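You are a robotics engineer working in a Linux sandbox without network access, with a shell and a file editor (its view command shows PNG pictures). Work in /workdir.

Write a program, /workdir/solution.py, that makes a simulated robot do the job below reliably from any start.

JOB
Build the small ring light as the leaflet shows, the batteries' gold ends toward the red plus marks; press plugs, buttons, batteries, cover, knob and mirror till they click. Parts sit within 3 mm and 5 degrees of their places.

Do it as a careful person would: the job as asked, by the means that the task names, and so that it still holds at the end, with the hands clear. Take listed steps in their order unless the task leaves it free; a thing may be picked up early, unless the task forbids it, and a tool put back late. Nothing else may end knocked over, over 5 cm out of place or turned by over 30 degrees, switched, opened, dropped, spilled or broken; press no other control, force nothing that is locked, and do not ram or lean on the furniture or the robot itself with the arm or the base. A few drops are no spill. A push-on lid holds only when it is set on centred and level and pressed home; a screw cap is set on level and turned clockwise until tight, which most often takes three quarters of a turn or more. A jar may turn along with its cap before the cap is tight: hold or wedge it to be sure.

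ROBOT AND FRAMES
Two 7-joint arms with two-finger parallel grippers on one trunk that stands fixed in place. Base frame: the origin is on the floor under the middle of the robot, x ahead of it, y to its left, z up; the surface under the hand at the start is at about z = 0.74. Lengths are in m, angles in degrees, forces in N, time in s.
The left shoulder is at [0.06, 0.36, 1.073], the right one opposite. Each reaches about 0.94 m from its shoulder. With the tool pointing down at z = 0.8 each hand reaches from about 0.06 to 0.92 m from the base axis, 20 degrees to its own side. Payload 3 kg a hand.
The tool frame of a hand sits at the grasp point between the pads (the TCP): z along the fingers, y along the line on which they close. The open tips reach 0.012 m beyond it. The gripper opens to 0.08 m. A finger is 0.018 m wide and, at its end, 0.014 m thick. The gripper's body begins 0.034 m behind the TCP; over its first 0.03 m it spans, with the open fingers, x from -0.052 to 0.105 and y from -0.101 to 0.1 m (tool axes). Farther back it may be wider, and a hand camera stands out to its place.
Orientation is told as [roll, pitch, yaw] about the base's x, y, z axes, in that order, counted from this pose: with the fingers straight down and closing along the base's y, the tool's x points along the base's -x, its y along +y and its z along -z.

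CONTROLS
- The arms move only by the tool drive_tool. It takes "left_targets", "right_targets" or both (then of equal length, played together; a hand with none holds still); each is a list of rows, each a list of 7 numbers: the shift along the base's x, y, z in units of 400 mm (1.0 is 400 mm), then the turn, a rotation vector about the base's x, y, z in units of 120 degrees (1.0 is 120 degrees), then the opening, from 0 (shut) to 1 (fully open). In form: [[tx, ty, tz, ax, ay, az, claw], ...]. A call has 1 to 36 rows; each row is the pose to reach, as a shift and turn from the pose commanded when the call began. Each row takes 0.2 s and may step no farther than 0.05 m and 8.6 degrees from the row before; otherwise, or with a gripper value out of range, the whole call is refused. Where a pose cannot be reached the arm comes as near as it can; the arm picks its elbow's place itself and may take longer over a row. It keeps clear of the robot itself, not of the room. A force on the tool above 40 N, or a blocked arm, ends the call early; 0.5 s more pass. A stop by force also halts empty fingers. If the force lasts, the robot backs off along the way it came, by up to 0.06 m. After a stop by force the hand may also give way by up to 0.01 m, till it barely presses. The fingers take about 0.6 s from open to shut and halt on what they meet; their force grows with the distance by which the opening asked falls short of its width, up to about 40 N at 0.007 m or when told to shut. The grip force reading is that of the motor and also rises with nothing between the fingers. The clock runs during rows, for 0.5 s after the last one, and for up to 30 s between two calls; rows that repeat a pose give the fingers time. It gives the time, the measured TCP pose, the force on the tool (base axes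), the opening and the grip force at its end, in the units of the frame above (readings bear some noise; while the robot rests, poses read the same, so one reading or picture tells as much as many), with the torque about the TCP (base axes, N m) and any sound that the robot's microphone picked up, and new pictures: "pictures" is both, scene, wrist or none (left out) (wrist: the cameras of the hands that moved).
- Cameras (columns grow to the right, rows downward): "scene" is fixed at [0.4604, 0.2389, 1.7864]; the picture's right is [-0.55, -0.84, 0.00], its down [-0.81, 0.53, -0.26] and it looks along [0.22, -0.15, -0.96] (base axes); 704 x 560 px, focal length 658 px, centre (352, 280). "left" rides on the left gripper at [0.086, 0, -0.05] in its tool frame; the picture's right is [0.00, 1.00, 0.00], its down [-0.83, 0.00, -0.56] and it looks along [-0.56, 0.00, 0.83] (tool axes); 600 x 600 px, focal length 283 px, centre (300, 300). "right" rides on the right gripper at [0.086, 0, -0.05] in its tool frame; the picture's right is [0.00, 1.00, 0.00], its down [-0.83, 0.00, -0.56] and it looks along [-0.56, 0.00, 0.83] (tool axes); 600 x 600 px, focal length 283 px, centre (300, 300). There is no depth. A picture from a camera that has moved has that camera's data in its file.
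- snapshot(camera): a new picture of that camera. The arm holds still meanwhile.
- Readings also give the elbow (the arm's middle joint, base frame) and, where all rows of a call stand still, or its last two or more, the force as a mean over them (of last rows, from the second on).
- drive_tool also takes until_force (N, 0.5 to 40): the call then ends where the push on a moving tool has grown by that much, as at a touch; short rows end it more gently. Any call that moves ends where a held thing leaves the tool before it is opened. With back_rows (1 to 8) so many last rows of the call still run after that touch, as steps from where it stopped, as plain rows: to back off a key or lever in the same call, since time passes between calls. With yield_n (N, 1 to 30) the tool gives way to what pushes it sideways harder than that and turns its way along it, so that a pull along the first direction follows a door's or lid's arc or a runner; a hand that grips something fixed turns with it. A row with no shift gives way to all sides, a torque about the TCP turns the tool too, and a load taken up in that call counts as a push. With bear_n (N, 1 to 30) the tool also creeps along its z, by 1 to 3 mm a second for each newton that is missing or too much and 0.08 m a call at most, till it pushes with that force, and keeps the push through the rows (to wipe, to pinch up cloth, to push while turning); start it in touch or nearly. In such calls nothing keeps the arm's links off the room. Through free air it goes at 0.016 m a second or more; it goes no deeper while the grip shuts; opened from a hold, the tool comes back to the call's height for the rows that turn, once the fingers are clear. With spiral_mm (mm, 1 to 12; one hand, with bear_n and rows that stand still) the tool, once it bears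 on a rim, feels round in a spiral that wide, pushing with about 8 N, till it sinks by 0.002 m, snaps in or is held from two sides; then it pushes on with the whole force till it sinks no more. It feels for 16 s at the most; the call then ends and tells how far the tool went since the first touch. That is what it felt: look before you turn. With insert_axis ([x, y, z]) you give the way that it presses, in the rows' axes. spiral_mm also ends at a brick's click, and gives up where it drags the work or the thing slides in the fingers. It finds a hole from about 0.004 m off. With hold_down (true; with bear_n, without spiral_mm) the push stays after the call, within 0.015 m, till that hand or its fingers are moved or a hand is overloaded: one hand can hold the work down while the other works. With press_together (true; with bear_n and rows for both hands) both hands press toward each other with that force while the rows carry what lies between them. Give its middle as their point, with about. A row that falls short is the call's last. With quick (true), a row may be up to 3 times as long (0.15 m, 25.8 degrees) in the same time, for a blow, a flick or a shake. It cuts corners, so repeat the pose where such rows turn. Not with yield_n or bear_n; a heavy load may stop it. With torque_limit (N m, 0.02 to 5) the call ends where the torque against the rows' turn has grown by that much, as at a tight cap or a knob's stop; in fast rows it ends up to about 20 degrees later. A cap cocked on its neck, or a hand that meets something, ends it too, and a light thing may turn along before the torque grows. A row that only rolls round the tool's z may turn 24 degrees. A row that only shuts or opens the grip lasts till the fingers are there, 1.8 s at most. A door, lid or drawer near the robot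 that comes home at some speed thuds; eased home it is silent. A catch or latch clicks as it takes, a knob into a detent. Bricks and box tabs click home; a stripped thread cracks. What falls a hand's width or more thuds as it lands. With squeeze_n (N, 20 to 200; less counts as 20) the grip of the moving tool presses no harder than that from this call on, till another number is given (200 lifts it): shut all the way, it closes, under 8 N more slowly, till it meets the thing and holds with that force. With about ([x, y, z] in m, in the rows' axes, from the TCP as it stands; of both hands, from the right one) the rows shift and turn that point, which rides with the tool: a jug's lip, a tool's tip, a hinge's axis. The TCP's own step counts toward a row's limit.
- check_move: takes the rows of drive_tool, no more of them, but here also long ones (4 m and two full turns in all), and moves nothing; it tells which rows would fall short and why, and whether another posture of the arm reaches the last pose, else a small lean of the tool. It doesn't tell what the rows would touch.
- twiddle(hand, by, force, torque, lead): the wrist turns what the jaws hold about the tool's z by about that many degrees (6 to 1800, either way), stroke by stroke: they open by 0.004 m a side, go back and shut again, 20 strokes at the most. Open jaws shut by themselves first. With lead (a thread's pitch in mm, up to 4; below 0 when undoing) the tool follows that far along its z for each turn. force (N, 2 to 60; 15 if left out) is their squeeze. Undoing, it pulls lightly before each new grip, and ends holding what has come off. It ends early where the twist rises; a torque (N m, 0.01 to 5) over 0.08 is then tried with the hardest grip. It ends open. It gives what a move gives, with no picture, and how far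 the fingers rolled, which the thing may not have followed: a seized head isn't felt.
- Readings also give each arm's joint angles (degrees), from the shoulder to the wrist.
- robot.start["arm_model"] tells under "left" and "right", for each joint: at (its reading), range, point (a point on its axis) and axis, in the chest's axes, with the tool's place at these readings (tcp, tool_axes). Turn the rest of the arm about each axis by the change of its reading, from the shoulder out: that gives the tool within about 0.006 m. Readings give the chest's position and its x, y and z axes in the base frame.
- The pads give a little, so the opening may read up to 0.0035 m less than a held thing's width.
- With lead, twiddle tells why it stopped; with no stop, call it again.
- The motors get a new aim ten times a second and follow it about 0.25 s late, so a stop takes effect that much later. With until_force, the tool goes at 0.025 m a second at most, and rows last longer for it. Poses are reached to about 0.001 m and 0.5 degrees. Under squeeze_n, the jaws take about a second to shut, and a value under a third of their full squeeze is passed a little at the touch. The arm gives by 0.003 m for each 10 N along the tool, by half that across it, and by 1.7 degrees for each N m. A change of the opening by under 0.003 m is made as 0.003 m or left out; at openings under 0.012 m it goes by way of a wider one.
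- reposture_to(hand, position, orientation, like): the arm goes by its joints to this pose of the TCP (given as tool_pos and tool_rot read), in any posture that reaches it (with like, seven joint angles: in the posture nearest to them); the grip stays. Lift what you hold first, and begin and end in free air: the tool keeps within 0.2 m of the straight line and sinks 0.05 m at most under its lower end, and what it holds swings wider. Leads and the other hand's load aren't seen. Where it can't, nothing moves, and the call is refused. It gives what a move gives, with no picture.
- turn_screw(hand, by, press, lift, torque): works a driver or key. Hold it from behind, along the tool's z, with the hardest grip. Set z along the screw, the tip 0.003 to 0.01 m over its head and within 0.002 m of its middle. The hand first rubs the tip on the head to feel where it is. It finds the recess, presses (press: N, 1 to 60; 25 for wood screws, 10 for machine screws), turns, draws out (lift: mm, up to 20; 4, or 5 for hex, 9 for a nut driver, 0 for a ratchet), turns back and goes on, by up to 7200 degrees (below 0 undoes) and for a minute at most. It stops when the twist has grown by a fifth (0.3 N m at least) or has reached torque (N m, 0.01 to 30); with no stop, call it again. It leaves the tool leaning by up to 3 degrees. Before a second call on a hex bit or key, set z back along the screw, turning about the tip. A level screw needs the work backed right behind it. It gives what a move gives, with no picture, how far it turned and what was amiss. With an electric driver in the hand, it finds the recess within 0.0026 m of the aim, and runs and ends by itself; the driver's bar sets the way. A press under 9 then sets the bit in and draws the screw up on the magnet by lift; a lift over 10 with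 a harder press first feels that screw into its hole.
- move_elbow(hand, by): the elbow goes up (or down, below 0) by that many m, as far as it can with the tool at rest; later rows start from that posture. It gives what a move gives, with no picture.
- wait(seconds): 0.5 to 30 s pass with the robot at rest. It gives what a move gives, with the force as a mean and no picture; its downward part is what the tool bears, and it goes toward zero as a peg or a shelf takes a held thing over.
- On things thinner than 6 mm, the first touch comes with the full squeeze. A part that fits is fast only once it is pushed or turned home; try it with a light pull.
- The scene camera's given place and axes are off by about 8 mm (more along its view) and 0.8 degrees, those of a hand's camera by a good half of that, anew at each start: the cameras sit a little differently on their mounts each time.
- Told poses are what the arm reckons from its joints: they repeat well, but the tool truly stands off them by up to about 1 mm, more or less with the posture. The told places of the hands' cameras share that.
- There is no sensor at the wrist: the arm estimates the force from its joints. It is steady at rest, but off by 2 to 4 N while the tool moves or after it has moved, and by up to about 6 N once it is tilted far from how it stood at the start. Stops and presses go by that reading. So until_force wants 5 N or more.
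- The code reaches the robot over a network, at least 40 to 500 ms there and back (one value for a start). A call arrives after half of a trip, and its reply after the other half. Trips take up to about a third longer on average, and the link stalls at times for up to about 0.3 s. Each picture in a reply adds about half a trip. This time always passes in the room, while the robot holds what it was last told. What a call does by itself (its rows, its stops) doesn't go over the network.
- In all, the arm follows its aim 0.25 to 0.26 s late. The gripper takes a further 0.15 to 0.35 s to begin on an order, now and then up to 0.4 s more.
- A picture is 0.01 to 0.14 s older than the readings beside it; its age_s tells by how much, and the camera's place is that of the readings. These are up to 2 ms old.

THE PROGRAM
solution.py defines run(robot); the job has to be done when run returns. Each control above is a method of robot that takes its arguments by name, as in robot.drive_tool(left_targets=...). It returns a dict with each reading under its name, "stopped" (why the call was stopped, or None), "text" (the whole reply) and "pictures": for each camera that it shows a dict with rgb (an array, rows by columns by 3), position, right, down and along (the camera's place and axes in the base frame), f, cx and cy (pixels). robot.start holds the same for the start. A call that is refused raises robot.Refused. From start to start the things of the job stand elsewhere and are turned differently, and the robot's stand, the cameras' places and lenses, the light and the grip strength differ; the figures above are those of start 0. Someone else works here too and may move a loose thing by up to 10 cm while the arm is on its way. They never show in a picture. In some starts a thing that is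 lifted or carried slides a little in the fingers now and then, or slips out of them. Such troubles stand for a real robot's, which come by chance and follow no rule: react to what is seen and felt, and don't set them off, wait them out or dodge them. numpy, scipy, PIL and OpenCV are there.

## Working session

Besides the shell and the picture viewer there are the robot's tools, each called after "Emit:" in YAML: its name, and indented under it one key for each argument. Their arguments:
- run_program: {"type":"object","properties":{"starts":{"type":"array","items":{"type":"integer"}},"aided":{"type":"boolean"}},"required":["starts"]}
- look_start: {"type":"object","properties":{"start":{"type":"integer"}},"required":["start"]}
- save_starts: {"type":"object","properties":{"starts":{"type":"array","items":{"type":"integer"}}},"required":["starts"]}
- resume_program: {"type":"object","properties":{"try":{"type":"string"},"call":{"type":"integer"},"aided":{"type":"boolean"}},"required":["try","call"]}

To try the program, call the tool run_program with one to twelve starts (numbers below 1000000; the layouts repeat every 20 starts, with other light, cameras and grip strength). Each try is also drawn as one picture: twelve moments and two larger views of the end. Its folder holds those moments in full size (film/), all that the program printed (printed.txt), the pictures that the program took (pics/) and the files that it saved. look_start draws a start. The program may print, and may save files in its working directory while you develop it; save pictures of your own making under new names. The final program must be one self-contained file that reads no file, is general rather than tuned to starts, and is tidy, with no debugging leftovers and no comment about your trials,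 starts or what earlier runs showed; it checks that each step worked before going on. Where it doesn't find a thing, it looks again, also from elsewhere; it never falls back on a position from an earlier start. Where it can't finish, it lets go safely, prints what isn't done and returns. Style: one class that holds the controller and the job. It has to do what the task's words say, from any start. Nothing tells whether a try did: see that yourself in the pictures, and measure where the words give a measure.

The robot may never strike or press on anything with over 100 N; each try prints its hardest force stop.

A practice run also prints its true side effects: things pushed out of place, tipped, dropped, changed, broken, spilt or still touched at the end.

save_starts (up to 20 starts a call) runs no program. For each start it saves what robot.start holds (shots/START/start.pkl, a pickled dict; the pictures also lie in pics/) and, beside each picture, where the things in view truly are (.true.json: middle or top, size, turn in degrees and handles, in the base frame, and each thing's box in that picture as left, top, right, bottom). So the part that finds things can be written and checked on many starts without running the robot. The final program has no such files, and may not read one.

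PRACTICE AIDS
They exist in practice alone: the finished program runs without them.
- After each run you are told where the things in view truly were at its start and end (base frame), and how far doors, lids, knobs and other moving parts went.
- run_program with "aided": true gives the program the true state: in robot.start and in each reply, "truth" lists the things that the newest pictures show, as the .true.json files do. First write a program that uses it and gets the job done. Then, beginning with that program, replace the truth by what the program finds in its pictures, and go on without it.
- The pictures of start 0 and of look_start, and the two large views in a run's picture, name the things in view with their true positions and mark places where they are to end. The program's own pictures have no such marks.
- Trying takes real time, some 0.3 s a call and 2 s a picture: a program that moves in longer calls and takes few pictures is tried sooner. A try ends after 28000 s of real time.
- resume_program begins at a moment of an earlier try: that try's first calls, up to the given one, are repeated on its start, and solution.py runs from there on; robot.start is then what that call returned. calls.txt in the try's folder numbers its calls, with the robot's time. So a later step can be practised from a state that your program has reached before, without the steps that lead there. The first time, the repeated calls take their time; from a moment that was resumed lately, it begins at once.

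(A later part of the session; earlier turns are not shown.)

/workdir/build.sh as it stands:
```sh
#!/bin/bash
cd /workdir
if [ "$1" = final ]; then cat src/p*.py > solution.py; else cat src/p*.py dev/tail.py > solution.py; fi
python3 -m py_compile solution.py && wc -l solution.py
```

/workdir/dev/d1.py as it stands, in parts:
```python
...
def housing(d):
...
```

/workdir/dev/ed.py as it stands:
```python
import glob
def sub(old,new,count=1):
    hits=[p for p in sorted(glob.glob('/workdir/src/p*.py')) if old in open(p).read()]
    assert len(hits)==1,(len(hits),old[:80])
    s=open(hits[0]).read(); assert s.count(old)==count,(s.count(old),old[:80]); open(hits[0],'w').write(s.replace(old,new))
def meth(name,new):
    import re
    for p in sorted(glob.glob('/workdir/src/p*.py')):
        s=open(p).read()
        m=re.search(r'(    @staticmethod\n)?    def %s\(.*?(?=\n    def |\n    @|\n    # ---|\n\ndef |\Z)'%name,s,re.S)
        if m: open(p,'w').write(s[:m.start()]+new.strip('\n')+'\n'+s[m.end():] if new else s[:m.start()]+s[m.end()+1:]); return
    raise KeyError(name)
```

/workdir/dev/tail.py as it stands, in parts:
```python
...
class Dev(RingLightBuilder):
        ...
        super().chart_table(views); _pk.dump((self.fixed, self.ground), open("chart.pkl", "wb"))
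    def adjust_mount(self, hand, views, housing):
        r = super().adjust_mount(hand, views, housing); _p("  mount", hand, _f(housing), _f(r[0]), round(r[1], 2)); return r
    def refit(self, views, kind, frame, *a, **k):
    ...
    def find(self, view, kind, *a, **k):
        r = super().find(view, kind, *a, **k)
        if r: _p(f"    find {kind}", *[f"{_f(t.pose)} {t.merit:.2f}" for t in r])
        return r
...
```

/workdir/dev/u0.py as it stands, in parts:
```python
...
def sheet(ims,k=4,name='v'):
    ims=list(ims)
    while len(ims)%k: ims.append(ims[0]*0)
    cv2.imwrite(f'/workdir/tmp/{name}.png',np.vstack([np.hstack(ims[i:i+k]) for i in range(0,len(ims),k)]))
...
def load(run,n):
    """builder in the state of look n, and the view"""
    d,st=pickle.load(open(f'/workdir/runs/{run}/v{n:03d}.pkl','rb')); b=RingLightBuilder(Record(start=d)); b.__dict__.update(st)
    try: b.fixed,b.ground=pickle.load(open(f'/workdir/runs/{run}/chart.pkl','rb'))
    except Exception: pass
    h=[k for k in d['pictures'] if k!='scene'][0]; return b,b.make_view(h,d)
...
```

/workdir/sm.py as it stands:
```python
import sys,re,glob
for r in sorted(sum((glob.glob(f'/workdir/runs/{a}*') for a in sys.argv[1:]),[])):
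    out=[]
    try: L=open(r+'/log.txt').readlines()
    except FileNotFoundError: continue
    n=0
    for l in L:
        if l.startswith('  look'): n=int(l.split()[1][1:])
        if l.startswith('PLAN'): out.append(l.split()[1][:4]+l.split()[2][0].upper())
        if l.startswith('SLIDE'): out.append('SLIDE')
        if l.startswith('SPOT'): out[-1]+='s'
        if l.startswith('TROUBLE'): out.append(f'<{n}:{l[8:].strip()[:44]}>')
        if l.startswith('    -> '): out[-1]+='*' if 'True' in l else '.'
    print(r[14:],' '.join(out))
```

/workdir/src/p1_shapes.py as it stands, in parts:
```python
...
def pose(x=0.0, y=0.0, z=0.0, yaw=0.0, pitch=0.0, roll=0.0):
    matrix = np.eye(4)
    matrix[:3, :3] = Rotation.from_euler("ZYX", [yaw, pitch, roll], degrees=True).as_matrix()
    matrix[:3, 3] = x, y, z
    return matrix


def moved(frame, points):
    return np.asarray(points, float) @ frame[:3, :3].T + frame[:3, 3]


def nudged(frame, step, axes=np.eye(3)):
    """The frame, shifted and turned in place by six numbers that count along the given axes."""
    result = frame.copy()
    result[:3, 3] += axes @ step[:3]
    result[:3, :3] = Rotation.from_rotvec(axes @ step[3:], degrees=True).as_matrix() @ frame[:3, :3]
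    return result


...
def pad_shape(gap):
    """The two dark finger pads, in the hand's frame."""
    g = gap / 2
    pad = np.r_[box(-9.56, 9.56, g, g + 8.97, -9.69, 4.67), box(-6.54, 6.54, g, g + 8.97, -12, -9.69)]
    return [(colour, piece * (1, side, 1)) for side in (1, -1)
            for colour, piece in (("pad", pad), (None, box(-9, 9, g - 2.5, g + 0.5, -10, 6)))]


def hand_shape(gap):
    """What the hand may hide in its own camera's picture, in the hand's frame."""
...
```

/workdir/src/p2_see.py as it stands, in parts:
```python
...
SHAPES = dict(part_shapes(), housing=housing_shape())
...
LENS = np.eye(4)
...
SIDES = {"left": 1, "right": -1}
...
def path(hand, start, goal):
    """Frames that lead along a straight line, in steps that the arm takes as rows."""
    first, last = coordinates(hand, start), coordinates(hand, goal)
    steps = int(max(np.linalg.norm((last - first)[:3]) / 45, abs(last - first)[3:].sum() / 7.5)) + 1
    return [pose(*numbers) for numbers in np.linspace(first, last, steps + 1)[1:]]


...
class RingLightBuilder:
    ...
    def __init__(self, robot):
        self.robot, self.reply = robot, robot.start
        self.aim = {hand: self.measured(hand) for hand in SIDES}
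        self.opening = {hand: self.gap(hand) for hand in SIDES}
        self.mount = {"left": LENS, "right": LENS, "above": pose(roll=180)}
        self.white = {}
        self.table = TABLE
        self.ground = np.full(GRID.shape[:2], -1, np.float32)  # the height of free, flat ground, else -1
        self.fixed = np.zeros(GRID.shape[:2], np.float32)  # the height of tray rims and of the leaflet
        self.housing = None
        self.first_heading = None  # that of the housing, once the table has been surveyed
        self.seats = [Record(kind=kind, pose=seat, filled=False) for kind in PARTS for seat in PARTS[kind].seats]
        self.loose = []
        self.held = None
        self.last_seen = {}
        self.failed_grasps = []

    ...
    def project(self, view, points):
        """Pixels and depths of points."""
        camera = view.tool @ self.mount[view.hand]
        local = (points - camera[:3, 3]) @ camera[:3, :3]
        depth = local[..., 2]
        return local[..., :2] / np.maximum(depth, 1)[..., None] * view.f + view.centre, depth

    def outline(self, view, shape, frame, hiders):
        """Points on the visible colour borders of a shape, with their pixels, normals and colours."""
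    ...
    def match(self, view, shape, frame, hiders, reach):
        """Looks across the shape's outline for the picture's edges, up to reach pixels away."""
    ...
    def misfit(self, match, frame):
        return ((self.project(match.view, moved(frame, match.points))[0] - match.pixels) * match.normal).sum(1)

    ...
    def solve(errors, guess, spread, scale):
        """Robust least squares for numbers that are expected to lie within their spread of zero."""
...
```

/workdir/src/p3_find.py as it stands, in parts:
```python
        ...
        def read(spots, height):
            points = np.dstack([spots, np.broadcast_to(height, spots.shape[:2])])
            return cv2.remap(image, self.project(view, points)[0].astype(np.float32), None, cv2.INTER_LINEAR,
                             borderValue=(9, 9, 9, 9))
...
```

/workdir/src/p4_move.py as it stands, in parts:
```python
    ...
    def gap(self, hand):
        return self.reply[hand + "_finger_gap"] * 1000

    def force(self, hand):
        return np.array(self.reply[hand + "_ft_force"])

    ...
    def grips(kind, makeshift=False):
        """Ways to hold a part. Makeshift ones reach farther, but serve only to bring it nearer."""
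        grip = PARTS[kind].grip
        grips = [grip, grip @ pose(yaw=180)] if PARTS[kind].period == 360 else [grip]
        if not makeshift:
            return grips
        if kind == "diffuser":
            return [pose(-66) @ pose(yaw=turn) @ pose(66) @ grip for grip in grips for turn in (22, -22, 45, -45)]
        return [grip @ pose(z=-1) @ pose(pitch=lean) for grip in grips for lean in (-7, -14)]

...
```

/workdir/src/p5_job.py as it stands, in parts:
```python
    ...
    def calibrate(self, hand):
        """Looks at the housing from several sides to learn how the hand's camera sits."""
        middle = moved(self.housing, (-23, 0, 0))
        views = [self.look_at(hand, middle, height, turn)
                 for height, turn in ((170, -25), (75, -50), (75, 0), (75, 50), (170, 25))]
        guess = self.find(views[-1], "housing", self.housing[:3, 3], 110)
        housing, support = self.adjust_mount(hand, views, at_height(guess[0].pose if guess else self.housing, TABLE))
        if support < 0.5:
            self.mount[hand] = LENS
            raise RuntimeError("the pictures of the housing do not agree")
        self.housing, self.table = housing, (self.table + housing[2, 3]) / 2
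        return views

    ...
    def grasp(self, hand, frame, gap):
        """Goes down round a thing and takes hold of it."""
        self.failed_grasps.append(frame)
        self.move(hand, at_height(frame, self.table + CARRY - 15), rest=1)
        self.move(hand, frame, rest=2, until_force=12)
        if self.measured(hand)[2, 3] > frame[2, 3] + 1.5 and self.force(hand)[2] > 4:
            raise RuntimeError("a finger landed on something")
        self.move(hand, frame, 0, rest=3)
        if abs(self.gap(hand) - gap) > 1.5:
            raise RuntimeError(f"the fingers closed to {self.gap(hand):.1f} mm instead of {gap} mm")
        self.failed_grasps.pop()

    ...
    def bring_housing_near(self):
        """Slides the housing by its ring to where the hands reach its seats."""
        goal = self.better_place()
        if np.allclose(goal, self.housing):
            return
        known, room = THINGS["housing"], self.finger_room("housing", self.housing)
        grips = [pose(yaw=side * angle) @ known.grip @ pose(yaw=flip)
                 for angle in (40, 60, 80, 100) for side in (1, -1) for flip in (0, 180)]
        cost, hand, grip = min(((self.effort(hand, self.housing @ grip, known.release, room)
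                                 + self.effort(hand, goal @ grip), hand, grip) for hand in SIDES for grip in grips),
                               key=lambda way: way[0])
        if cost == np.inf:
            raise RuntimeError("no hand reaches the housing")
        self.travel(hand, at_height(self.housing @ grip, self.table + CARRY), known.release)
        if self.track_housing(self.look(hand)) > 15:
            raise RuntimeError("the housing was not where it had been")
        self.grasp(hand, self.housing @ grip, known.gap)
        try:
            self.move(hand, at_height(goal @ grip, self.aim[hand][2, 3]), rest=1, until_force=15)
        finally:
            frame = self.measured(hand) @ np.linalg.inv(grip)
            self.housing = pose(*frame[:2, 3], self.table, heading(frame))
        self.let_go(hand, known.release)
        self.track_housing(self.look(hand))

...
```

```bash
cd /workdir/dev; python3 - <<'E'
from ed import *
sub('''        return [grip @ pose(z=-1) @ pose(pitch=lean) for grip in grips for lean in (-7, -14)]''','''        lift = 0.09 if kind == "board" else -0.04  # a leaning finger has to stay above a board's lamps
        return [grip @ pose(z=lift * lean, pitch=-lean) for grip in grips for lean in (7, 14)]''')
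sub('''        grips = [pose(yaw=side * angle) @ known.grip @ pose(yaw=flip)
                 for angle in (40, 60, 80, 100) for side in (1, -1) for flip in (0, 180)]''','''        grips = [pose(yaw=side * angle) @ known.grip @ pose(yaw=flip)
                 for angle in (40, 60, 80) for side in (1, -1) for flip in (0, 180)]''')
sub('frame[2, 3] + 1.5 and self.force(hand)[2] > 4','frame[2, 3] + 2.5')
E
cat > w11.py <<'E'
exec(open('u0.py').read())
import re
from multiprocessing import Pool
L0=LENS.copy(); D=[]
for run in sorted(glob.glob('/workdir/runs/01[24]_*')):
    r=os.path.basename(run); n=0; last={}
    for l in open(run+'/log.txt'):
        m=re.match(r'  look v(\d+)',l)
        if m: n=int(m.group(1))
        if l.startswith('  mount'): last[l.split()[1]]=n
    st=pickle.load(open(f'{run}/v{max(last.values())+1:03d}.pkl','rb'))[1]
    for h,n in last.items():
        b,_=load(r,n); D.append((r,h,b,[load(r,i)[1] for i in range(n-4,n+1)],st['mount'][h],st['housing']))
def one(a):
    i,seed=a; r,h,b,views,M,H=D[i]; g=np.random.default_rng(seed*100+i)
    e=np.r_[M[:3,:3]@(g.normal(size=3)*(3,3,9)),g.normal(size=3)*.5]
    globals()['LENS']=nudged(M,e); b.mount=dict(b.mount); b.mount[h]=LENS; b.housing=nudged(H,g.normal(size=6)*(8,8,0,0,0,1)); b.table=740
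    b.look_at=lambda *a,it=iter(views):next(it); R=[]; o=type(b).adjust_mount; b.adjust_mount=lambda *a:(R.append(o(b,*a)),R[-1])[1]; t=time.time()
    try: b.calibrate(h); ok=1
    except RuntimeError: ok=0
    d=b.mount[h]; err=np.r_[(d-M)[:3,3],Rotation.from_matrix(d[:3,:3]@M[:3,:3].T).as_rotvec(degrees=True)]
    return ok,R[-1][1],np.linalg.norm(err[:3]),np.linalg.norm(err[3:]),time.time()-t,i,*e
R=np.array(Pool(2).map(one,[(i,s) for i in range(len(D)) for s in range(int(sys.argv[1]))]))
print(len(R),'ok',R[:,0].mean(),'median',np.median(R[:,1:5],0))
for r in R[(R[:,0]==0)|(R[:,2]>.7)|(R[:,3]>.2)][:14]: print(D[int(r[5])][:2],r[:4],r[6:].round(1))
E
export OMP_NUM_THREADS=1 OPENBLAS_NUM_THREADS=1; time python3 w11.py 5
```

```text
80 ok 0.825 median [0.83 0.02 0.01 2.7 ]
('012_start0', 'left') [0.   0.1  8.51 0.44] [-2.1 -2.4 -7.9  0.4 -0.2  0.2]
('012_start0', 'left') [ 0.    0.3  17.27  1.02] [-13.2   1.3  11.   -0.5  -0.   -0.9]
('012_start3', 'right') [ 0.    0.14 21.63  0.9 ] [-13.9   0.1  16.6  -0.1  -0.2   0.9]
('012_start6', 'right') [ 0.    0.15 20.41  0.69] [ 11.9   2.9 -16.3   0.5   0.   -0.4]
('012_start6', 'left') [ 0.    0.16 18.28  0.54] [ 13.2  -0.3 -12.7  -0.   -0.1   0.5]
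('012_start6', 'left') [ 0.    0.12 17.91  0.34] [ 14.2  -1.1 -10.8   0.3   0.2  -0. ]
('012_start7', 'right') [ 0.    0.32 23.8   0.85] [-8.5  3.3 22.  -0.1  0.5  0.7]
('012_start7', 'right') [ 0.    0.3  12.61  0.35] [  6.8   2.  -10.4   0.3  -0.1  -0.2]
('014_start42', 'right') [ 0.    0.16 20.13  0.87] [ 10.3   8.7 -14.9  -0.6   0.3   0.5]
('014_start42', 'right') [ 0.    0.2  22.63  0.77] [-18.1  -1.8  13.5   0.1   0.7  -0.4]
('014_start46', 'left') [ 0.    0.18 14.69  0.46] [  7.3  -1.9 -12.6   0.    0.2   0.4]
('014_start47', 'right') [ 0.    0.19 11.78  0.6 ] [  2.7  -1.2 -11.4   0.2   0.6  -0.1]
('014_start47', 'right') [ 0.    0.21 10.32  0.26] [ 3.8  2.1 -9.3  0.1 -0.3  0. ]
('014_start47', 'left') [ 0.    0.11 13.77  0.69] [ -2.8   5.6 -12.3   0.    0.7   0.2]
real	1m55.263s
user	3m39.381s
sys	0m4.652s
```

```bash
cd /workdir/dev; python3 - <<'E'
from ed import *
meth('adjust_mount','''
    def adjust_mount(self, hand, views, housing=None):
        """Finds how a camera sits on its hand from pictures of the finger pads and, if given, of the housing."""
        spread = np.array([8, 8, 8, 1, 1, 1, 20, 20, 2, 1e-3, 1e-3, 5])
        numbers = np.r_[(self.mount[hand] - LENS)[:3, 3], np.zeros(9)]
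        if housing is None:
            spread[3:] = 1e-3

        def placed(x):
            self.mount[hand] = nudged(LENS, x[:6])
            return None if housing is None else nudged(housing, x[6:])

        def errors(x):
            frame = placed(x)
            return np.concatenate([self.misfit(m, frame) for m in matches]
                                  + [self.misfit(m, m.view.tool) for m in pads])

        for reach in (20, 14, 9, 6, 4, 3, 2, 1.5):
            frame = placed(numbers)
            matches = [self.match(view, SHAPES["housing"], frame, [(hand_shape(view.gap), view.tool)], reach)
                       for view in views if housing is not None]
            pads = [self.match(view, pad_shape(view.gap), view.tool, [], reach) for view in views]
            numbers = self.solve(errors, numbers, spread, reach / 3)
        frame = placed(numbers)
        return frame, min((np.sum(abs(self.misfit(m, frame)) < 0.9) / max(m.expected, 20) for m in matches), default=0)
''')
sub('''        guess = self.find(views[-1], "housing"''','''        self.adjust_mount(hand, views)
        guess = self.find(views[-1], "housing"''')
s=open('tail.py').read()
s=s.replace('''    def adjust_mount(self, hand, views, housing):
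''','''    def adjust_mount(self, hand, views, housing=None):
        if housing is None: return super().adjust_mount(hand, views)
''')
open('tail.py','w').write(s)
s=open('w11.py').read()
s=s.replace("(R.append(o(b,*a)),R[-1])[1]","(R.append(o(b,*a)),P.append(np.linalg.norm((b.mount[h]-M)[:3,3])),R[-1])[2]").replace("R=[]; o=","R=[]; P=[]; o=").replace("time.time()-t,i","P[0],i")
s+="print('first stage',np.percentile(R[:,4],[50,90,100]))\n"
open('w11.py','w').write(s)
E
export OMP_NUM_THREADS=1 OPENBLAS_NUM_THREADS=1; time python3 w11.py 5
```

```text
80 ok 0.8125 median [0.83 0.02 0.01 4.06]
('012_start0', 'right') [ 0.    0.25 16.53  0.66] [  3.5  -2.7 -15.9   0.1  -0.6  -0.2]
('012_start0', 'left') [ 0.    0.17 17.27  1.02] [-13.2   1.3  11.   -0.5  -0.   -0.9]
('012_start3', 'right') [ 0.    0.11 21.63  0.9 ] [-13.9   0.1  16.6  -0.1  -0.2   0.9]
('012_start3', 'right') [ 0.    0.18 19.6   1.17] [-13.7   0.8  14.    0.3  -1.1   0.3]
('012_start6', 'right') [1.   0.86 4.72 0.19] [  8.1  -1.9 -12.6   0.3  -0.8  -0. ]
('012_start6', 'right') [ 0.    0.2  20.41  0.69] [ 11.9   2.9 -16.3   0.5   0.   -0.4]
('012_start6', 'left') [ 0.    0.14 18.28  0.54] [ 13.2  -0.3 -12.7  -0.   -0.1   0.5]
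('012_start6', 'left') [ 0.    0.15 17.91  0.34] [ 14.2  -1.1 -10.8   0.3   0.2  -0. ]
('012_start6', 'left') [1.   0.87 7.   0.02] [ 0.6  0.5 11.4 -0.  -0.8 -0.6]
('012_start7', 'right') [ 0.    0.14 23.8   0.85] [-8.5  3.3 22.  -0.1  0.5  0.7]
('014_start42', 'right') [ 0.    0.2  13.9   1.17] [-10.2  -5.2   7.9  -0.2  -1.2  -0.1]
('014_start42', 'right') [ 0.    0.15 20.13  0.87] [ 10.3   8.7 -14.9  -0.6   0.3   0.5]
('014_start42', 'right') [ 0.    0.24 22.63  0.77] [-18.1  -1.8  13.5   0.1   0.7  -0.4]
('014_start46', 'left') [ 0.    0.23 14.69  0.46] [  7.3  -1.9 -12.6   0.    0.2   0.4]
first stage [ 4.06 18.21 29.43]
real	2m8.817s
user	4m6.255s
sys	0m4.399s
```

```bash
cd /workdir/dev; python3 - <<'E'
from ed import *
meth('adjust_mount','''
    def rough_mount(self, hand, views):
        """Shifts a camera on its hand till the dark finger pads fit, which are the same in all its pictures."""
        view, self.mount[hand] = views[0], LENS
        brightness = cv2.GaussianBlur(np.max([view.rgb[..., 1] for view in views], 0), (0, 0), 1)
        points, _, normal, _ = self.outline(view, pad_shape(view.gap), view.tool, [])
        shifts = np.mgrid[-10:10.1:0.7, -10:10.1:0.7, -28:28.1:1].reshape(3, -1).T @ LENS[:3, :3].T
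        pixels = self.project(view, moved(view.tool, points[::3] - shifts[:, None]))[0]
        outer, inner = (brightness[tuple(np.round(pixels + side * normal[::3]).astype(int).T[::-1])] for side in (2, -2))
        self.mount[hand] = pose(*shifts[np.argmax(np.clip(np.log((outer + 9) / (inner + 9)), 0, 0.6).sum(0))]) @ LENS

    def adjust_mount(self, hand, views, housing):
        """Finds just how a camera sits on its hand from pictures of the housing and the finger pads."""
        spread = np.array([8, 8, 8, 1, 1, 1, 20, 20, 2, 1e-3, 1e-3, 5])
        numbers = np.r_[(self.mount[hand] - LENS)[:3, 3], np.zeros(9)]

        def placed(x):
            self.mount[hand] = nudged(LENS, x[:6])
            return nudged(housing, x[6:])

        def errors(x):
            frame = placed(x)
            return np.concatenate([self.misfit(m, frame) for m in matches]
                                  + [self.misfit(m, m.view.tool) for m in pads])

        for reach in (14, 9, 9, 6, 4, 3, 2, 1.5):
            frame = placed(numbers)
            matches = [self.match(v, SHAPES["housing"], frame, [(hand_shape(v.gap), v.tool)], reach) for v in views]
            pads = [self.match(v, pad_shape(v.gap), v.tool, [], min(reach, 4)) for v in views]
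            numbers = self.solve(errors, numbers, spread, reach / 3)
        frame = placed(numbers)
        return frame, min(np.sum(abs(self.misfit(m, frame)) < 0.9) / max(m.expected, 20) for m in matches)
''')
sub('        self.adjust_mount(hand, views)\n','        self.rough_mount(hand, views)\n')
s=open('tail.py').read()
s=s.replace('''housing=None):
        if housing is None: return super().adjust_mount(hand, views)
''','''housing):
''')
open('tail.py','w').write(s)
s=open('w11.py').read()
s=s.replace("(R.append(o(b,*a)),P.append(np.linalg.norm((b.mount[h]-M)[:3,3])),R[-1])[2]","(P.append(np.linalg.norm((b.mount[h]-M)[:3,3])),R.append(o(b,*a)),R[-1])[2]")
open('w11.py','w').write(s)
E
export OMP_NUM_THREADS=1 OPENBLAS_NUM_THREADS=1; time python3 w11.py 5
```

```text
multiprocessing.pool.RemoteTraceback: 
"""
Traceback (most recent call last):
  File "/workdir/dev/w11.py", line 19, in one
    try: b.calibrate(h); ok=1
         ~~~~~~~~~~~^^^
  File "<string>", line 889, in calibrate
  File "<string>", line 435, in rough_mount
  File "<string>", line 435, in <genexpr>
IndexError: index 600 is out of bounds for axis 0 with size 600
"""

The above exception was the direct cause of the following exception:

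Traceback (most recent call last):
  File "/workdir/dev/w11.py", line 23, in <module>
    R=np.array(Pool(2).map(one,[(i,s) for i in range(len(D)) for s in range(int(sys.argv[1]))]))
               ~~~~~~~~~~~^^^^^^^^^^^^^^^^^^^^^^^^^^^^^^^^^^^^^^^^^^^^^^^^^^^^^^^^^^^^^^^^^^^^^
IndexError: index 600 is out of bounds for axis 0 with size 600

real	0m16.536s
user	0m16.832s
sys	0m7.740s
```

```bash
cd /workdir/dev; python3 - <<'E'
from ed import *
sub('np.mgrid[-10:10.1:0.7, -10:10.1:0.7, -28:28.1:1]','np.mgrid[-10:11, -10:11, -28:29]')
sub('''        outer, inner = (brightness[tuple(np.round(pixels + side * normal[::3]).astype(int).T[::-1])] for side in (2, -2))
''','''        outer, inner = (cv2.remap(brightness, (pixels + side * normal[::3]).astype(np.float32), None, cv2.INTER_LINEAR,
                                  borderMode=cv2.BORDER_REPLICATE) for side in (2, -2))
''')
E
export OMP_NUM_THREADS=1 OPENBLAS_NUM_THREADS=1; time python3 w11.py 5
```

```text
80 ok 0.025 median [ 0.13  8.48  0.78 21.  ]
('012_start0', 'right') [0.   0.16 5.79 0.33] [ 2.9  0.3 -5.   0.1 -0.3  0.2]
('012_start0', 'right') [0.   0.04 7.89 0.77] [ 4.7 -3.5 -5.3  0.3 -0.5  0.5]
('012_start0', 'right') [0.   0.05 4.82 0.56] [-3.6  1.   3.   0.1  0.5  0.2]
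('012_start0', 'right') [0.   0.1  2.98 0.36] [-2.6 -0.8 -1.2 -0.  -0.  -0.4]
('012_start0', 'right') [ 0.    0.08 16.53  0.66] [  3.5  -2.7 -15.9   0.1  -0.6  -0.2]
('012_start0', 'left') [0.   0.1  4.   0.82] [ 3.7  1.  -1.1 -0.7  0.5  0.2]
('012_start0', 'left') [0.   0.1  8.51 0.44] [-2.1 -2.4 -7.9  0.4 -0.2  0.2]
('012_start0', 'left') [ 0.    0.11 19.61  0.96] [-11.9   5.8  14.5  -0.4   0.9   0.1]
('012_start0', 'left') [ 0.    0.09 17.27  1.02] [-13.2   1.3  11.   -0.5  -0.   -0.9]
('012_start0', 'left') [0.   0.08 8.56 0.99] [ 4.8 -2.6 -6.6 -0.5 -0.2 -0.8]
('012_start3', 'right') [0.   0.05 4.07 1.62] [-3.4  0.6  2.2 -1.2  0.9  0.6]
('012_start3', 'right') [ 0.    0.07 10.94  0.75] [10.2  1.8 -3.4 -0.5 -0.3  0.4]
('012_start3', 'right') [ 0.    0.11 11.39  0.97] [-7.3  5.5  6.8 -0.2 -0.6  0.8]
('012_start3', 'right') [ 0.    0.09 21.63  0.9 ] [-13.9   0.1  16.6  -0.1  -0.2   0.9]
first stage [21.   32.19 43.39]
real	2m18.926s
user	4m10.644s
sys	0m18.476s
```

```bash
cd /workdir/dev; cat > w12.py <<'E'
exec(open('u0.py').read())
ims=[]
for run,ns,h in (('014_start47',range(44,49),'right'),('012_start6',range(4,9),'right')):
    b,_=load(run,ns[-1]+1); vs=[load(run,n)[1] for n in ns]; v=vs[0]
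    mx=np.max([v.rgb for v in vs],0)
    pts,q,nm,_=b.outline(v,pad_shape(v.gap),v.tool,[])
    for im in (v.rgb,mx):
        im=cv2.resize(im[300:520,100:500,::-1].astype('B'),None,fx=2,fy=2,interpolation=2)
        for u in (q+.5-(100,300))*2-.5: cv2.circle(im,(int(u[0]),int(u[1])),1,(255,0,255),-1)
        ims.append(im[::-1,::-1])
    print(v.gap,len(pts))
sheet(ims,2)
E
python3 w12.py
```

```text
80.0 155
80.0 125
```

View /workdir/tmp/v.png

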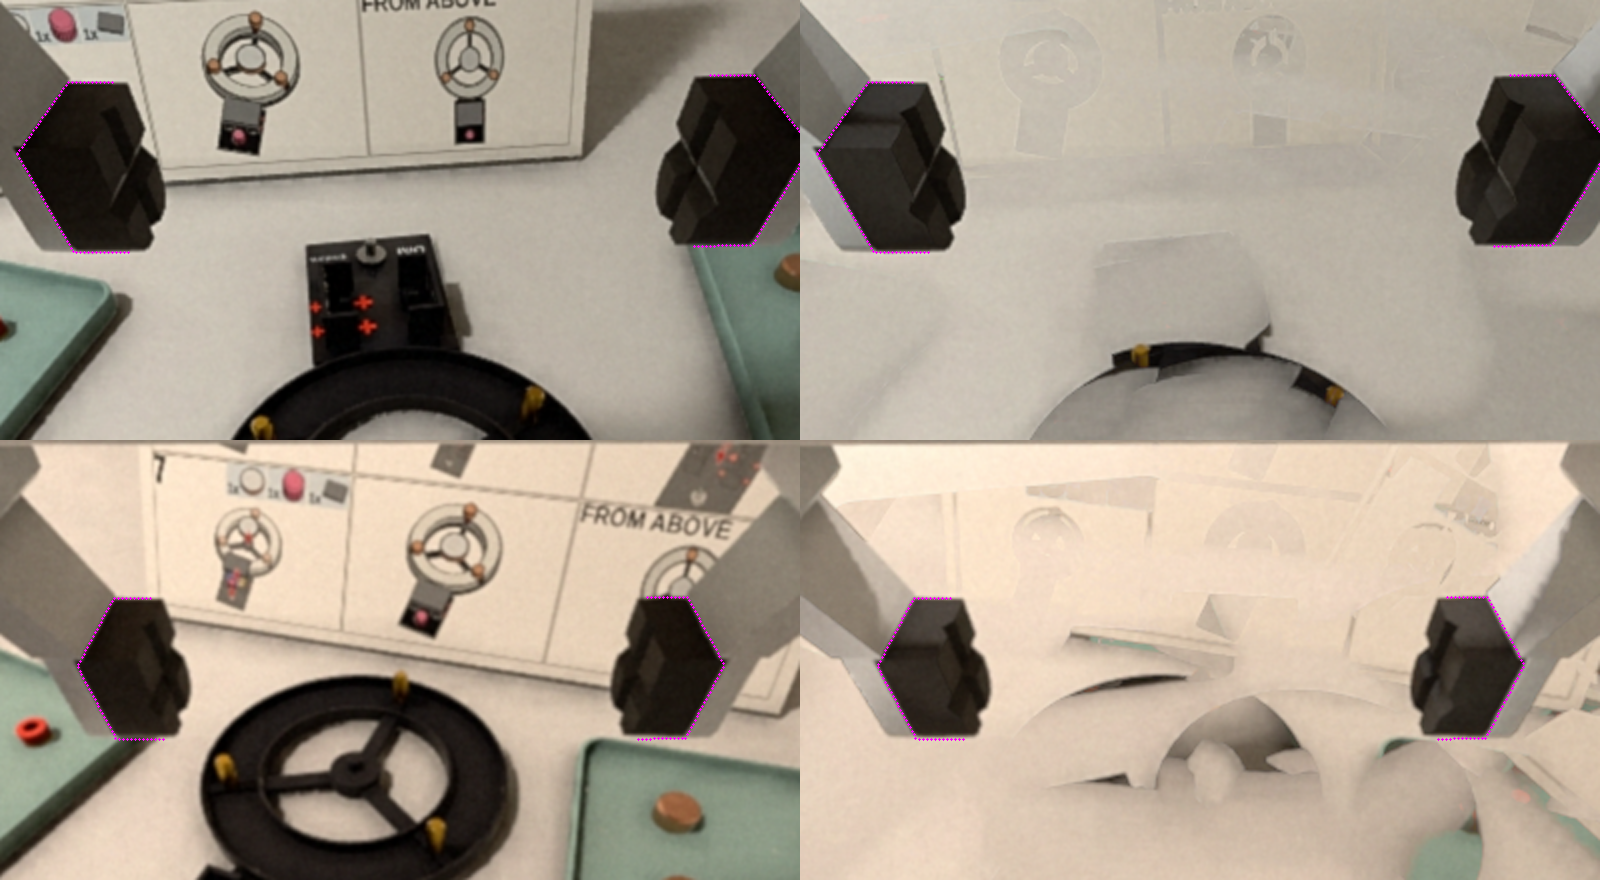

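```bash
cd /workdir/dev; python3 - <<'E'
from ed import *
sub('''        self.mount[hand] = pose(*shifts[np.argmax(np.clip(np.log((outer + 9) / (inner + 9)), 0, 0.6).sum(0))]) @ LENS
''','''        contrast = np.clip(np.log((outer + 9) / (inner + 9)), 0, 1).sum(1)
        self.mount[hand] = pose(*shifts[np.argmax(contrast)]) @ LENS
''')
E
export OMP_NUM_THREADS=1 OPENBLAS_NUM_THREADS=1; time python3 w11.py 5
```

```text
80 ok 1.0 median [0.84 0.01 0.   1.36]
first stage [1.36 2.43 3.04]
real	2m5.752s
user	3m42.068s
sys	0m22.250s
```

```bash
cd /workdir; ./build.sh
```

```text
1210 solution.py
```

Emit:
run_program:
  starts: [44,45,49,50,57,58]

```text
start 44: the program ran to its end; ended at 2 s after 18 calls; force stops 0; side effects: none; picture: runs/015_start44/film.png
truly, at the start (base frame, m): ring light housing middle [0.652, 0.096, 0.753], turned 82.0 degrees; curved lamp board middle [0.716, 0.451, 0.757], turned -79.0 degrees; curved diffuser middle [0.748, -0.232, 0.75], turned -85.0 degrees; curved lamp board middle [0.66, 0.44, 0.757], turned -79.0 degrees; curved diffuser middle [0.69, -0.237, 0.75], turned -85.0 degrees; curved lamp board middle [0.603, 0.428, 0.757], turned -79.0 degrees; curved diffuser middle [0.633, -0.243, 0.75], turned -85.0 degrees; link plug middle [0.744, 0.324, 0.748], turned -79.0 degrees; lock button middle [0.738, -0.102, 0.749], turned -85.0 degrees; link plug middle [0.693, 0.314, 0.748], turned -79.0 degrees; lock button middle [0.683, -0.107, 0.749], turned -85.0 degrees; link plug middle [0.642, 0.304, 0.748], turned -79.0 degrees; lock button middle [0.628, -0.112, 0.749], turned -85.0 degrees; blue battery middle [0.522, 0.446, 0.755], turned -79.0 degrees; blue battery middle [0.538, 0.362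, 0.755], turned -79.0 degrees; battery cover middle [0.569, -0.282, 0.749], turned -85.0 degrees
truly, at the end (base frame, m): ring light housing middle [0.652, 0.096, 0.753], turned 82.0 degrees; curved lamp board middle [0.716, 0.451, 0.757], turned -79.0 degrees; curved diffuser middle [0.748, -0.232, 0.75], turned -85.0 degrees; curved lamp board middle [0.66, 0.44, 0.757], turned -79.0 degrees; curved diffuser middle [0.69, -0.237, 0.75], turned -85.0 degrees; curved lamp board middle [0.603, 0.428, 0.757], turned -79.0 degrees; curved diffuser middle [0.633, -0.243, 0.75], turned -85.0 degrees; link plug middle [0.744, 0.324, 0.748], turned -79.0 degrees; lock button middle [0.738, -0.102, 0.749], turned -85.0 degrees; link plug middle [0.693, 0.314, 0.748], turned -79.0 degrees; lock button middle [0.683, -0.107, 0.749], turned -85.0 degrees; link plug middle [0.642, 0.304, 0.748], turned -79.0 degrees; lock button middle [0.628, -0.112, 0.749], turned -85.0 degrees; blue battery middle [0.522, 0.446, 0.755], turned -79.0 degrees; blue battery middle [0.538, 0.362, 0.755], turned -79.0 degrees; battery cover middle [0.569, -0.282, 0.749], turned -85.0 degrees
T: 1.0012500000000002 is not a number from 0 to 1
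T: 1.0012500000000002 is not a number from 0 to 1
T: 1.0012500000000002 is not a number from 0 to 1
T: 1.0012500000000002 is not a number from 0 to 1
T: 1.0012500000000002 is not a number from 0 to 1
T: 1.0012500000000002 is not a number from 0 to 1
T: 1.0012500000000002 is not a number from 0 to 1
T: 1.0012500000000002 is not a number from 0 to 1
T: 1.0012500000000002 is not a number from 0 to 1
T: 1.0012500000000002 is not a number from 0 to 1
T: 1.0012500000000002 is not a number from 0 to 1
T: 1.0012500000000002 is not a number from 0 to 1
T: 1.0012500000000002 is not a number from 0 to 1
T: 1.0012500000000002 is not a number from 0 to 1
T: 1.0012500000000002 is not a number from 0 to 1
T: 1.0012500000000002 is not a number from 0 to 1
T: 1.0012500000000002 is not a number from 0 to 1
T: 1.0012500000000002 is not a number from 0 to 1
Not done: board, board, board, plug, plug, plug, diffuser, diffuser, diffuser, button, button, button, battery, battery, mirror, knob, cover.

start 45: the program ran to its end; ended at 793 s after 521 calls; force stops 0; side effects: none; picture: runs/015_start45/film.png
truly, at the start (base frame, m): ring light housing middle [0.534, 0.06, 0.753], turned -85.0 degrees; curved lamp board middle [0.604, 0.36, 0.757], turned -88.0 degrees; curved diffuser middle [0.609, -0.343, 0.75], turned -96.0 degrees; curved lamp board middle [0.546, 0.358, 0.757], turned -88.0 degrees; curved diffuser middle [0.551, -0.336, 0.75], turned -96.0 degrees; curved lamp board middle [0.488, 0.356, 0.757], turned -88.0 degrees; curved diffuser middle [0.494, -0.33, 0.75], turned -96.0 degrees; link plug middle [0.611, 0.23, 0.748], turned -88.0 degrees; lock button middle [0.625, -0.214, 0.749], turned -96.0 degrees; link plug middle [0.559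, 0.228, 0.748], turned -88.0 degrees; lock button middle [0.57, -0.208, 0.749], turned -96.0 degrees; link plug middle [0.507, 0.227, 0.748], turned -88.0 degrees; lock button middle [0.515, -0.202, 0.749], turned -96.0 degrees; blue battery middle [0.411, 0.386, 0.755], turned -88.0 degrees; blue battery middle [0.414, 0.301, 0.755], turned -88.0 degrees; battery cover middle [0.423, -0.356, 0.749], turned -96.0 degrees
truly, at the end (base frame, m): ring light housing middle [0.528, 0.058, 0.753], turned -85.0 degrees; curved diffuser middle [0.597, 0.11, 0.754], turned -25.0 degrees; curved diffuser middle [0.52, 0.058, 0.754], turned 95.0 degrees; curved diffuser middle [0.605, 0.017, 0.754], turned -146.0 degrees; link plug middle [0.546, 0.002, 0.753], turned 175.0 degrees; lock button middle [0.537, 0.116, 0.766], turned -76.0 degrees; link plug middle [0.64, 0.067, 0.752], turned -63.0 degrees; lock button middle [0.546, 0.002, 0.766], turned -76.0 degrees; lock button middle [0.64, 0.067, 0.766], turned -106.0 degrees; blue battery middle [0.454, 0.051, 0.757], turned -85.0 degrees; battery cover middle [0.463, 0.052, 0.764], turned -85.0 degrees; dimmer knob middle [0.419, 0.048, 0.757], turned -68.0 degrees; small round mirror middle [0.574, 0.062, 0.757], turned -76.0 degrees; left ring light part tray middle [0.512, 0.315, 0.746], turned -88.0 degrees; right ring light part tray middle [0.521, -0.291, 0.746], turned -96.0 degrees
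The ring light is built.

start 49: the program ran to its end; ended at 1024 s after 697 calls; force stops 0; side effects: none; picture: runs/015_start49/film.png
truly, at the start (base frame, m): ring light housing middle [0.697, 0.166, 0.753], turned -91.0 degrees; curved lamp board middle [0.761, 0.477, 0.757], turned -93.0 degrees; curved diffuser middle [0.791, -0.207, 0.75], turned -75.0 degrees; curved lamp board middle [0.703, 0.48, 0.757], turned -93.0 degrees; curved diffuser middle [0.735, -0.222, 0.75], turned -75.0 degrees; curved lamp board middle [0.645, 0.484, 0.757], turned -93.0 degrees; curved diffuser middle [0.679, -0.238, 0.75], turned -75.0 degrees; link plug middle [0.755, 0.347, 0.748], turned -93.0 degrees; lock button middle [0.758, -0.081, 0.749], turned -75.0 degrees; link plug middle [0.703, 0.35, 0.748], turned -93.0 degrees; lock button middle [0.705, -0.096, 0.749], turned -75.0 degrees; link plug middle [0.651, 0.353, 0.748], turned -93.0 degrees; lock button middle [0.652, -0.11, 0.749], turned -75.0 degrees; blue battery middle [0.571, 0.521, 0.755], turned -93.0 degrees; blue battery middle [0.566, 0.437, 0.755], turned -93.0 degrees; battery cover middle [0.623, -0.287, 0.749], turned -75.0 degrees
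truly, at the end (base frame, m): ring light housing middle [0.692, 0.168, 0.753], turned -90.0 degrees; curved diffuser middle [0.765, 0.121, 0.754], turned -150.0 degrees; curved diffuser middle [0.685, 0.168, 0.754], turned 90.0 degrees; curved diffuser middle [0.766, 0.214, 0.754], turned -30.0 degrees; link plug middle [0.706, 0.225, 0.752], turned -154.0 degrees; lock button middle [0.805, 0.168, 0.766], turned -29.0 degrees; link plug middle [0.805, 0.168, 0.753], turned -95.0 degrees; lock button middle [0.706, 0.225, 0.766], turned -30.0 degrees; link plug middle [0.706, 0.111, 0.752], turned -33.0 degrees; lock button middle [0.706, 0.111, 0.766], turned -60.0 degrees; blue battery middle [0.618, 0.168, 0.757], turned -90.0 degrees; battery cover middle [0.627, 0.168, 0.764], turned -90.0 degrees; dimmer knob middle [0.583, 0.168, 0.757], turned -94.0 degrees; small round mirror middle [0.739, 0.168, 0.757], turned -60.0 degrees; left ring light part tray middle [0.666, 0.44, 0.746], turned -94.0 degrees; right ring light part tray middle [0.69, -0.191, 0.746], turned -75.0 degrees
The ring light is built.

start 50: the program ran to its end; ended at 780 s after 531 calls; force stops 0; side effects: none; picture: runs/015_start50/film.png
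truly, at the start (base frame, m): ring light housing middle [0.593, -0.042, 0.753], turned 86.0 degrees; curved lamp board middle [0.621, 0.34, 0.757], turned -93.0 degrees; curved diffuser middle [0.641, -0.349, 0.75], turned -78.0 degrees; curved lamp board middle [0.564, 0.343, 0.757], turned -93.0 degrees; curved diffuser middle [0.585, -0.361, 0.75], turned -78.0 degrees; curved lamp board middle [0.506, 0.347, 0.757], turned -93.0 degrees; curved diffuser middle [0.528, -0.373, 0.75], turned -78.0 degrees; link plug middle [0.616, 0.21, 0.748], turned -93.0 degrees; lock button middle [0.616, -0.221, 0.749], turned -78.0 degrees; link plug middle [0.564, 0.213, 0.748], turned -93.0 degrees; lock button middle [0.562, -0.233, 0.749], turned -78.0 degrees; link plug middle [0.512, 0.216, 0.748], turned -93.0 degrees; lock button middle [0.508, -0.244, 0.749], turned -78.0 degrees; blue battery middle [0.432, 0.384, 0.755], turned -93.0 degrees; blue battery middle [0.427, 0.299, 0.755], turned -93.0 degrees; battery cover middle [0.469, -0.42, 0.749], turned -78.0 degrees
truly, at the end (base frame, m): ring light housing middle [0.588, -0.041, 0.753], turned 87.0 degrees; curved lamp board middle [0.517, 0.009, 0.75], turned 27.0 degrees; curved diffuser middle [0.512, -0.084, 0.754], turned 147.0 degrees; curved diffuser middle [0.595, -0.041, 0.754], turned -93.0 degrees; curved diffuser middle [0.517, 0.009, 0.754], turned 27.0 degrees; link plug middle [0.577, 0.016, 0.752], turned -21.0 degrees; lock button middle [0.577, 0.016, 0.766], turned -66.0 degrees; lock button middle [0.475, -0.035, 0.766], turned -66.0 degrees; lock button middle [0.571, -0.098, 0.766], turned -66.0 degrees; blue battery middle [0.644, -0.045, 0.757], turned 86.0 degrees; blue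 battery middle [0.662, -0.046, 0.757], turned 88.0 degrees; battery cover middle [0.653, -0.045, 0.764], turned -93.0 degrees; dimmer knob middle [0.697, -0.048, 0.757], turned -81.0 degrees; small round mirror middle [0.541, -0.039, 0.757], turned -66.0 degrees; left ring light part tray middle [0.526, 0.304, 0.746], turned -93.0 degrees; right ring light part tray middle [0.541, -0.327, 0.746], turned -78.0 degrees
T: the cover was not where it had been
The ring light is built.

start 57: the program ran to its end; ended at 962 s after 586 calls; force stops 0; side effects: none; picture: runs/015_start57/film.png
truly, at the start (base frame, m): ring light housing middle [0.671, 0.112, 0.753], turned -82.0 degrees; curved lamp board middle [0.78, 0.42, 0.757], turned -92.0 degrees; curved diffuser middle [0.747, -0.224, 0.75], turned -91.0 degrees; curved lamp board middle [0.722, 0.421, 0.757], turned -92.0 degrees; curved diffuser middle [0.689, -0.223, 0.75], turned -91.0 degrees; curved lamp board middle [0.664, 0.423, 0.757], turned -92.0 degrees; curved diffuser middle [0.631, -0.223, 0.75], turned -91.0 degrees; link plug middle [0.778, 0.29, 0.748], turned -92.0 degrees; lock button middle [0.75, -0.094, 0.749], turned -91.0 degrees; link plug middle [0.726, 0.291, 0.748], turned -92.0 degrees; lock button middle [0.695, -0.093, 0.749], turned -91.0 degrees; link plug middle [0.674, 0.293, 0.748], turned -92.0 degrees; lock button middle [0.64, -0.093, 0.749], turned -91.0 degrees; blue battery middle [0.589, 0.458, 0.755], turned -92.0 degrees; blue battery middle [0.587, 0.373, 0.755], turned -92.0 degrees; battery cover middle [0.563, -0.255, 0.749], turned -91.0 degrees
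truly, at the end (base frame, m): ring light housing middle [0.665, 0.112, 0.753], turned -83.0 degrees; curved diffuser middle [0.733, 0.168, 0.754], turned -23.0 degrees; curved diffuser middle [0.658, 0.112, 0.754], turned 97.0 degrees; curved lamp board middle [0.744, 0.075, 0.75], turned -143.0 degrees; curved diffuser middle [0.744, 0.075, 0.754], turned -143.0 degrees; link plug middle [0.686, 0.057, 0.753], turned 131.0 degrees; lock button middle [0.686, 0.057, 0.766], turned -69.0 degrees; link plug middle [0.672, 0.171, 0.753], turned -145.0 degrees; lock button middle [0.672, 0.171, 0.766], turned -84.0 degrees; link plug middle [0.777, 0.126, 0.753], turned -85.0 degrees; lock button middle [0.777, 0.126, 0.766], turned -68.0 degrees; blue battery middle [0.592, 0.103, 0.757], turned -83.0 degrees; battery cover middle [0.601, 0.104, 0.764], turned -83.0 degrees; dimmer knob middle [0.557, 0.098, 0.757], turned -84.0 degrees; small round mirror middle [0.712, 0.118, 0.757], turned -68.0 degrees; left ring light part tray middle [0.686, 0.381, 0.746], turned -92.0 degrees
T: the diffuser was not where it had been
The ring light is built.

start 58: the program ran to its end; ended at 717 s after 514 calls; force stops 0; side effects: none; picture: runs/015_start58/film.png
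truly, at the start (base frame, m): ring light housing middle [0.591, 0.178, 0.753], turned -84.0 degrees; curved lamp board middle [0.693, 0.492, 0.757], turned -90.0 degrees; curved diffuser middle [0.661, -0.134, 0.75], turned -90.0 degrees; curved lamp board middle [0.635, 0.493, 0.757], turned -90.0 degrees; curved diffuser middle [0.603, -0.134, 0.75], turned -90.0 degrees; curved lamp board middle [0.577, 0.493, 0.757], turned -90.0 degrees; curved diffuser middle [0.545, -0.135, 0.75], turned -90.0 degrees; link plug middle [0.694, 0.362, 0.748], turned -90.0 degrees; lock button middle [0.662, -0.004, 0.749], turned -90.0 degrees; link plug middle [0.642, 0.363, 0.748], turned -90.0 degrees; lock button middle [0.607, -0.004, 0.749], turned -90.0 degrees; link plug middle [0.59, 0.363, 0.748], turned -90.0 degrees; lock button middle [0.552, -0.004, 0.749], turned -90.0 degrees; blue battery middle [0.501, 0.526, 0.755], turned -90.0 degrees; blue battery middle [0.501, 0.441, 0.755], turned -90.0 degrees; battery cover middle [0.478, -0.168, 0.749], turned -90.0 degrees
truly, at the end (base frame, m): ring light housing middle [0.586, 0.179, 0.753], turned -84.0 degrees; curved lamp board middle [0.579, 0.177, 0.75], turned 96.0 degrees; curved diffuser middle [0.579, 0.178, 0.754], turned 96.0 degrees; curved diffuser middle [0.664, 0.14, 0.754], turned -144.0 degrees; curved diffuser middle [0.655, 0.232, 0.754], turned -24.0 degrees; lock button middle [0.605, 0.123, 0.766], turned -84.0 degrees; link plug middle [0.698, 0.19, 0.752], turned -85.0 degrees; lock button middle [0.594, 0.237, 0.766], turned -84.0 degrees; lock button middle [0.698, 0.19, 0.766], turned -84.0 degrees; blue battery middle [0.512, 0.171, 0.757], turned -84.0 degrees; battery cover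 middle [0.521, 0.172, 0.764], turned -84.0 degrees; dimmer knob middle [0.477, 0.168, 0.757], turned -84.0 degrees; small round mirror middle [0.632, 0.183, 0.757], turned -69.0 degrees; left ring light part tray middle [0.6, 0.451, 0.746], turned -90.0 degrees; right ring light part tray middle [0.568, -0.092, 0.746], turned -90.0 degrees
The ring light is built.
```

```bash
cd /workdir; python3 sm.py 015
```

```text
015_start44 <0:1.0012500000000002 is not a number from 0 to> <0:1.0012500000000002 is not a number from 0 to> <0:1.0012500000000002 is not a number from 0 to> <0:1.0012500000000002 is not a number from 0 to> <0:1.0012500000000002 is not a number from 0 to> <0:1.0012500000000002 is not a number from 0 to> <0:1.0012500000000002 is not a number from 0 to> <0:1.0012500000000002 is not a number from 0 to> <0:1.0012500000000002 is not a number from 0 to> <0:1.0012500000000002 is not a number from 0 to> <0:1.0012500000000002 is not a number from 0 to> <0:1.0012500000000002 is not a number from 0 to> <0:1.0012500000000002 is not a number from 0 to> <0:1.0012500000000002 is not a number from 0 to> <0:1.0012500000000002 is not a number from 0 to> <0:1.0012500000000002 is not a number from 0 to> <0:1.0012500000000002 is not a number from 0 to> <0:1.0012500000000002 is not a number from 0 to>
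015_start45 boarL. boarL. boarL. plugL* plugL* plugL* diffR. diffR. diffR. buttR* buttR* buttR* battL* battL.* mirrR* knobL* coveR*
015_start49 boarL. boarL. boarL. plugL* plugL...* plugL* diffRs. diffL. diffRs. diffL. diffRs. diffL. buttL* buttRs. buttL..* buttRs. buttL...* battL* battL.* mirrL* knobL...* coveR*
015_start50 boarL. boarL. boarL. plugL* plugL* plugL* diffR. diffR. diffR. buttR* buttR* buttR* battL* battL.* mirrR* knobL* coveR <70:the cover was not where it had been advance>> coveR*
015_start57 boarL. boarL. boarL. plugL* plugL* plugL* diffR. diffRs. diffL. diffRs. diffL <51:the diffuser was not where it had been advan> diffL. buttR* buttL* buttL* battL* battL.* mirrL* knobL...* coveR*
015_start58 boarL. boarL. boarL. plugL* plugL* plugL* diffL. diffL. diffR. buttL* buttL* buttL* battL* battL.* mirrL* knobL* coveR*
```

```bash
cd /workdir/dev; python3 - <<'E'
from ed import *
sub('self.opening = {hand: self.gap(hand) for hand in SIDES}','self.opening = {hand: 80 for hand in SIDES}')
E
cat > w13.py <<'E'
import re,glob,sys,numpy as np,collections
np.set_printoptions(precision=2,suppress=True,linewidth=200)
D=collections.defaultdict(list)
for run in sorted(sum((glob.glob(f'/workdir/runs/{a}*') for a in sys.argv[1:]),[])):
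    first=None
    for l in open(run+'/log.txt'):
        if l.startswith('PLAN'): k,h=l.split()[1:3]; first=None; n=0
        m=re.match(r'    refit \w+ in track_held .*step \[(.*?)\] sup (\S+)',l)
        if m: st=np.array(m.group(1).split(),float)
        if l.startswith('  look'): v=l.split()[1]
        m=re.match(r'    lower \[(\S+) (\S+) (\S+) y(\S+) ',l)
        if m:
            g=np.array(m.groups(),float); n+=1
            if first is None: first=g
            s=re.findall(r'(\S+?)\((\S+?),(\S+?)\)F\S*\*snap',l)
            if s and (k!='battery' or abs(g[2]-first[2])<1):
                d=g[:2]+np.array(s[0][1:],float)-first[:2]; a=np.radians(g[3]); e=np.array([d@[np.cos(a),np.sin(a)],d@[-np.sin(a),np.cos(a)]])
                D[k].append((*e,float(s[0][0]),st[0],*d))
                if n>1: print(run[14:],v,k,h,'tries',n,'hand frame',e,'base',d,'held x',st[0],'yaw',g[3])
for k,v in D.items(): v=np.array(v); print(k,len(v),'mean',v.mean(0),'sd',v.std(0))
E
python3 w13.py 014 015
```

```text
014_start47 v115 button left tries 3 hand frame [-0.17  0.71] base [0.2 0.7] held x -1.46 yaw -29.4
015_start49 v032 plug left tries 4 hand frame [-0.81  0.69] base [-0.8  0.7] held x -0.23 yaw -0.8
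015_start49 v065 button left tries 3 hand frame [-0.11  1.1 ] base [-0.1  1.1] held x -1.37 yaw -0.3
015_start49 v071 button left tries 4 hand frame [-1.2   0.11] base [-1.2  0.1] held x -1.42 yaw 0.5
015_start49 v083 knob left tries 4 hand frame [-1.1  0.4] base [-1.1  0.4] held x -0.21 yaw -0.1
015_start57 v076 knob left tries 4 hand frame [-0.83  0.61] base [-0.9  0.5] held x -0.18 yaw 7.6
plug 27 mean [-0.05  0.04  0.6  -0.04 -0.    0.04] sd [0.25 0.2  0.33 0.52 0.23 0.23]
button 27 mean [-0.13  0.12  0.   -0.26 -0.11  0.12] sd [0.37 0.27 0.45 0.72 0.36 0.29]
battery 9 mean [ 0.11  0.11  0.08  0.03  0.09 -0.13] sd [0.18 0.27 1.08 0.32 0.28 0.16]
mirror 9 mean [-0.04  0.08  0.38  0.01 -0.08  0.09] sd [0.22 0.14 0.2  0.36 0.2  0.14]
knob 9 mean [-0.24 -0.03 -0.42 -0.04 -0.23 -0.04] sd [0.4  0.31 0.43 0.26 0.43 0.28]
cover 9 mean [ 0.28  0.03 -0.67 -0.1   0.28  0.04] sd [0.22 0.11 0.18 0.4  0.22 0.1 ]
```

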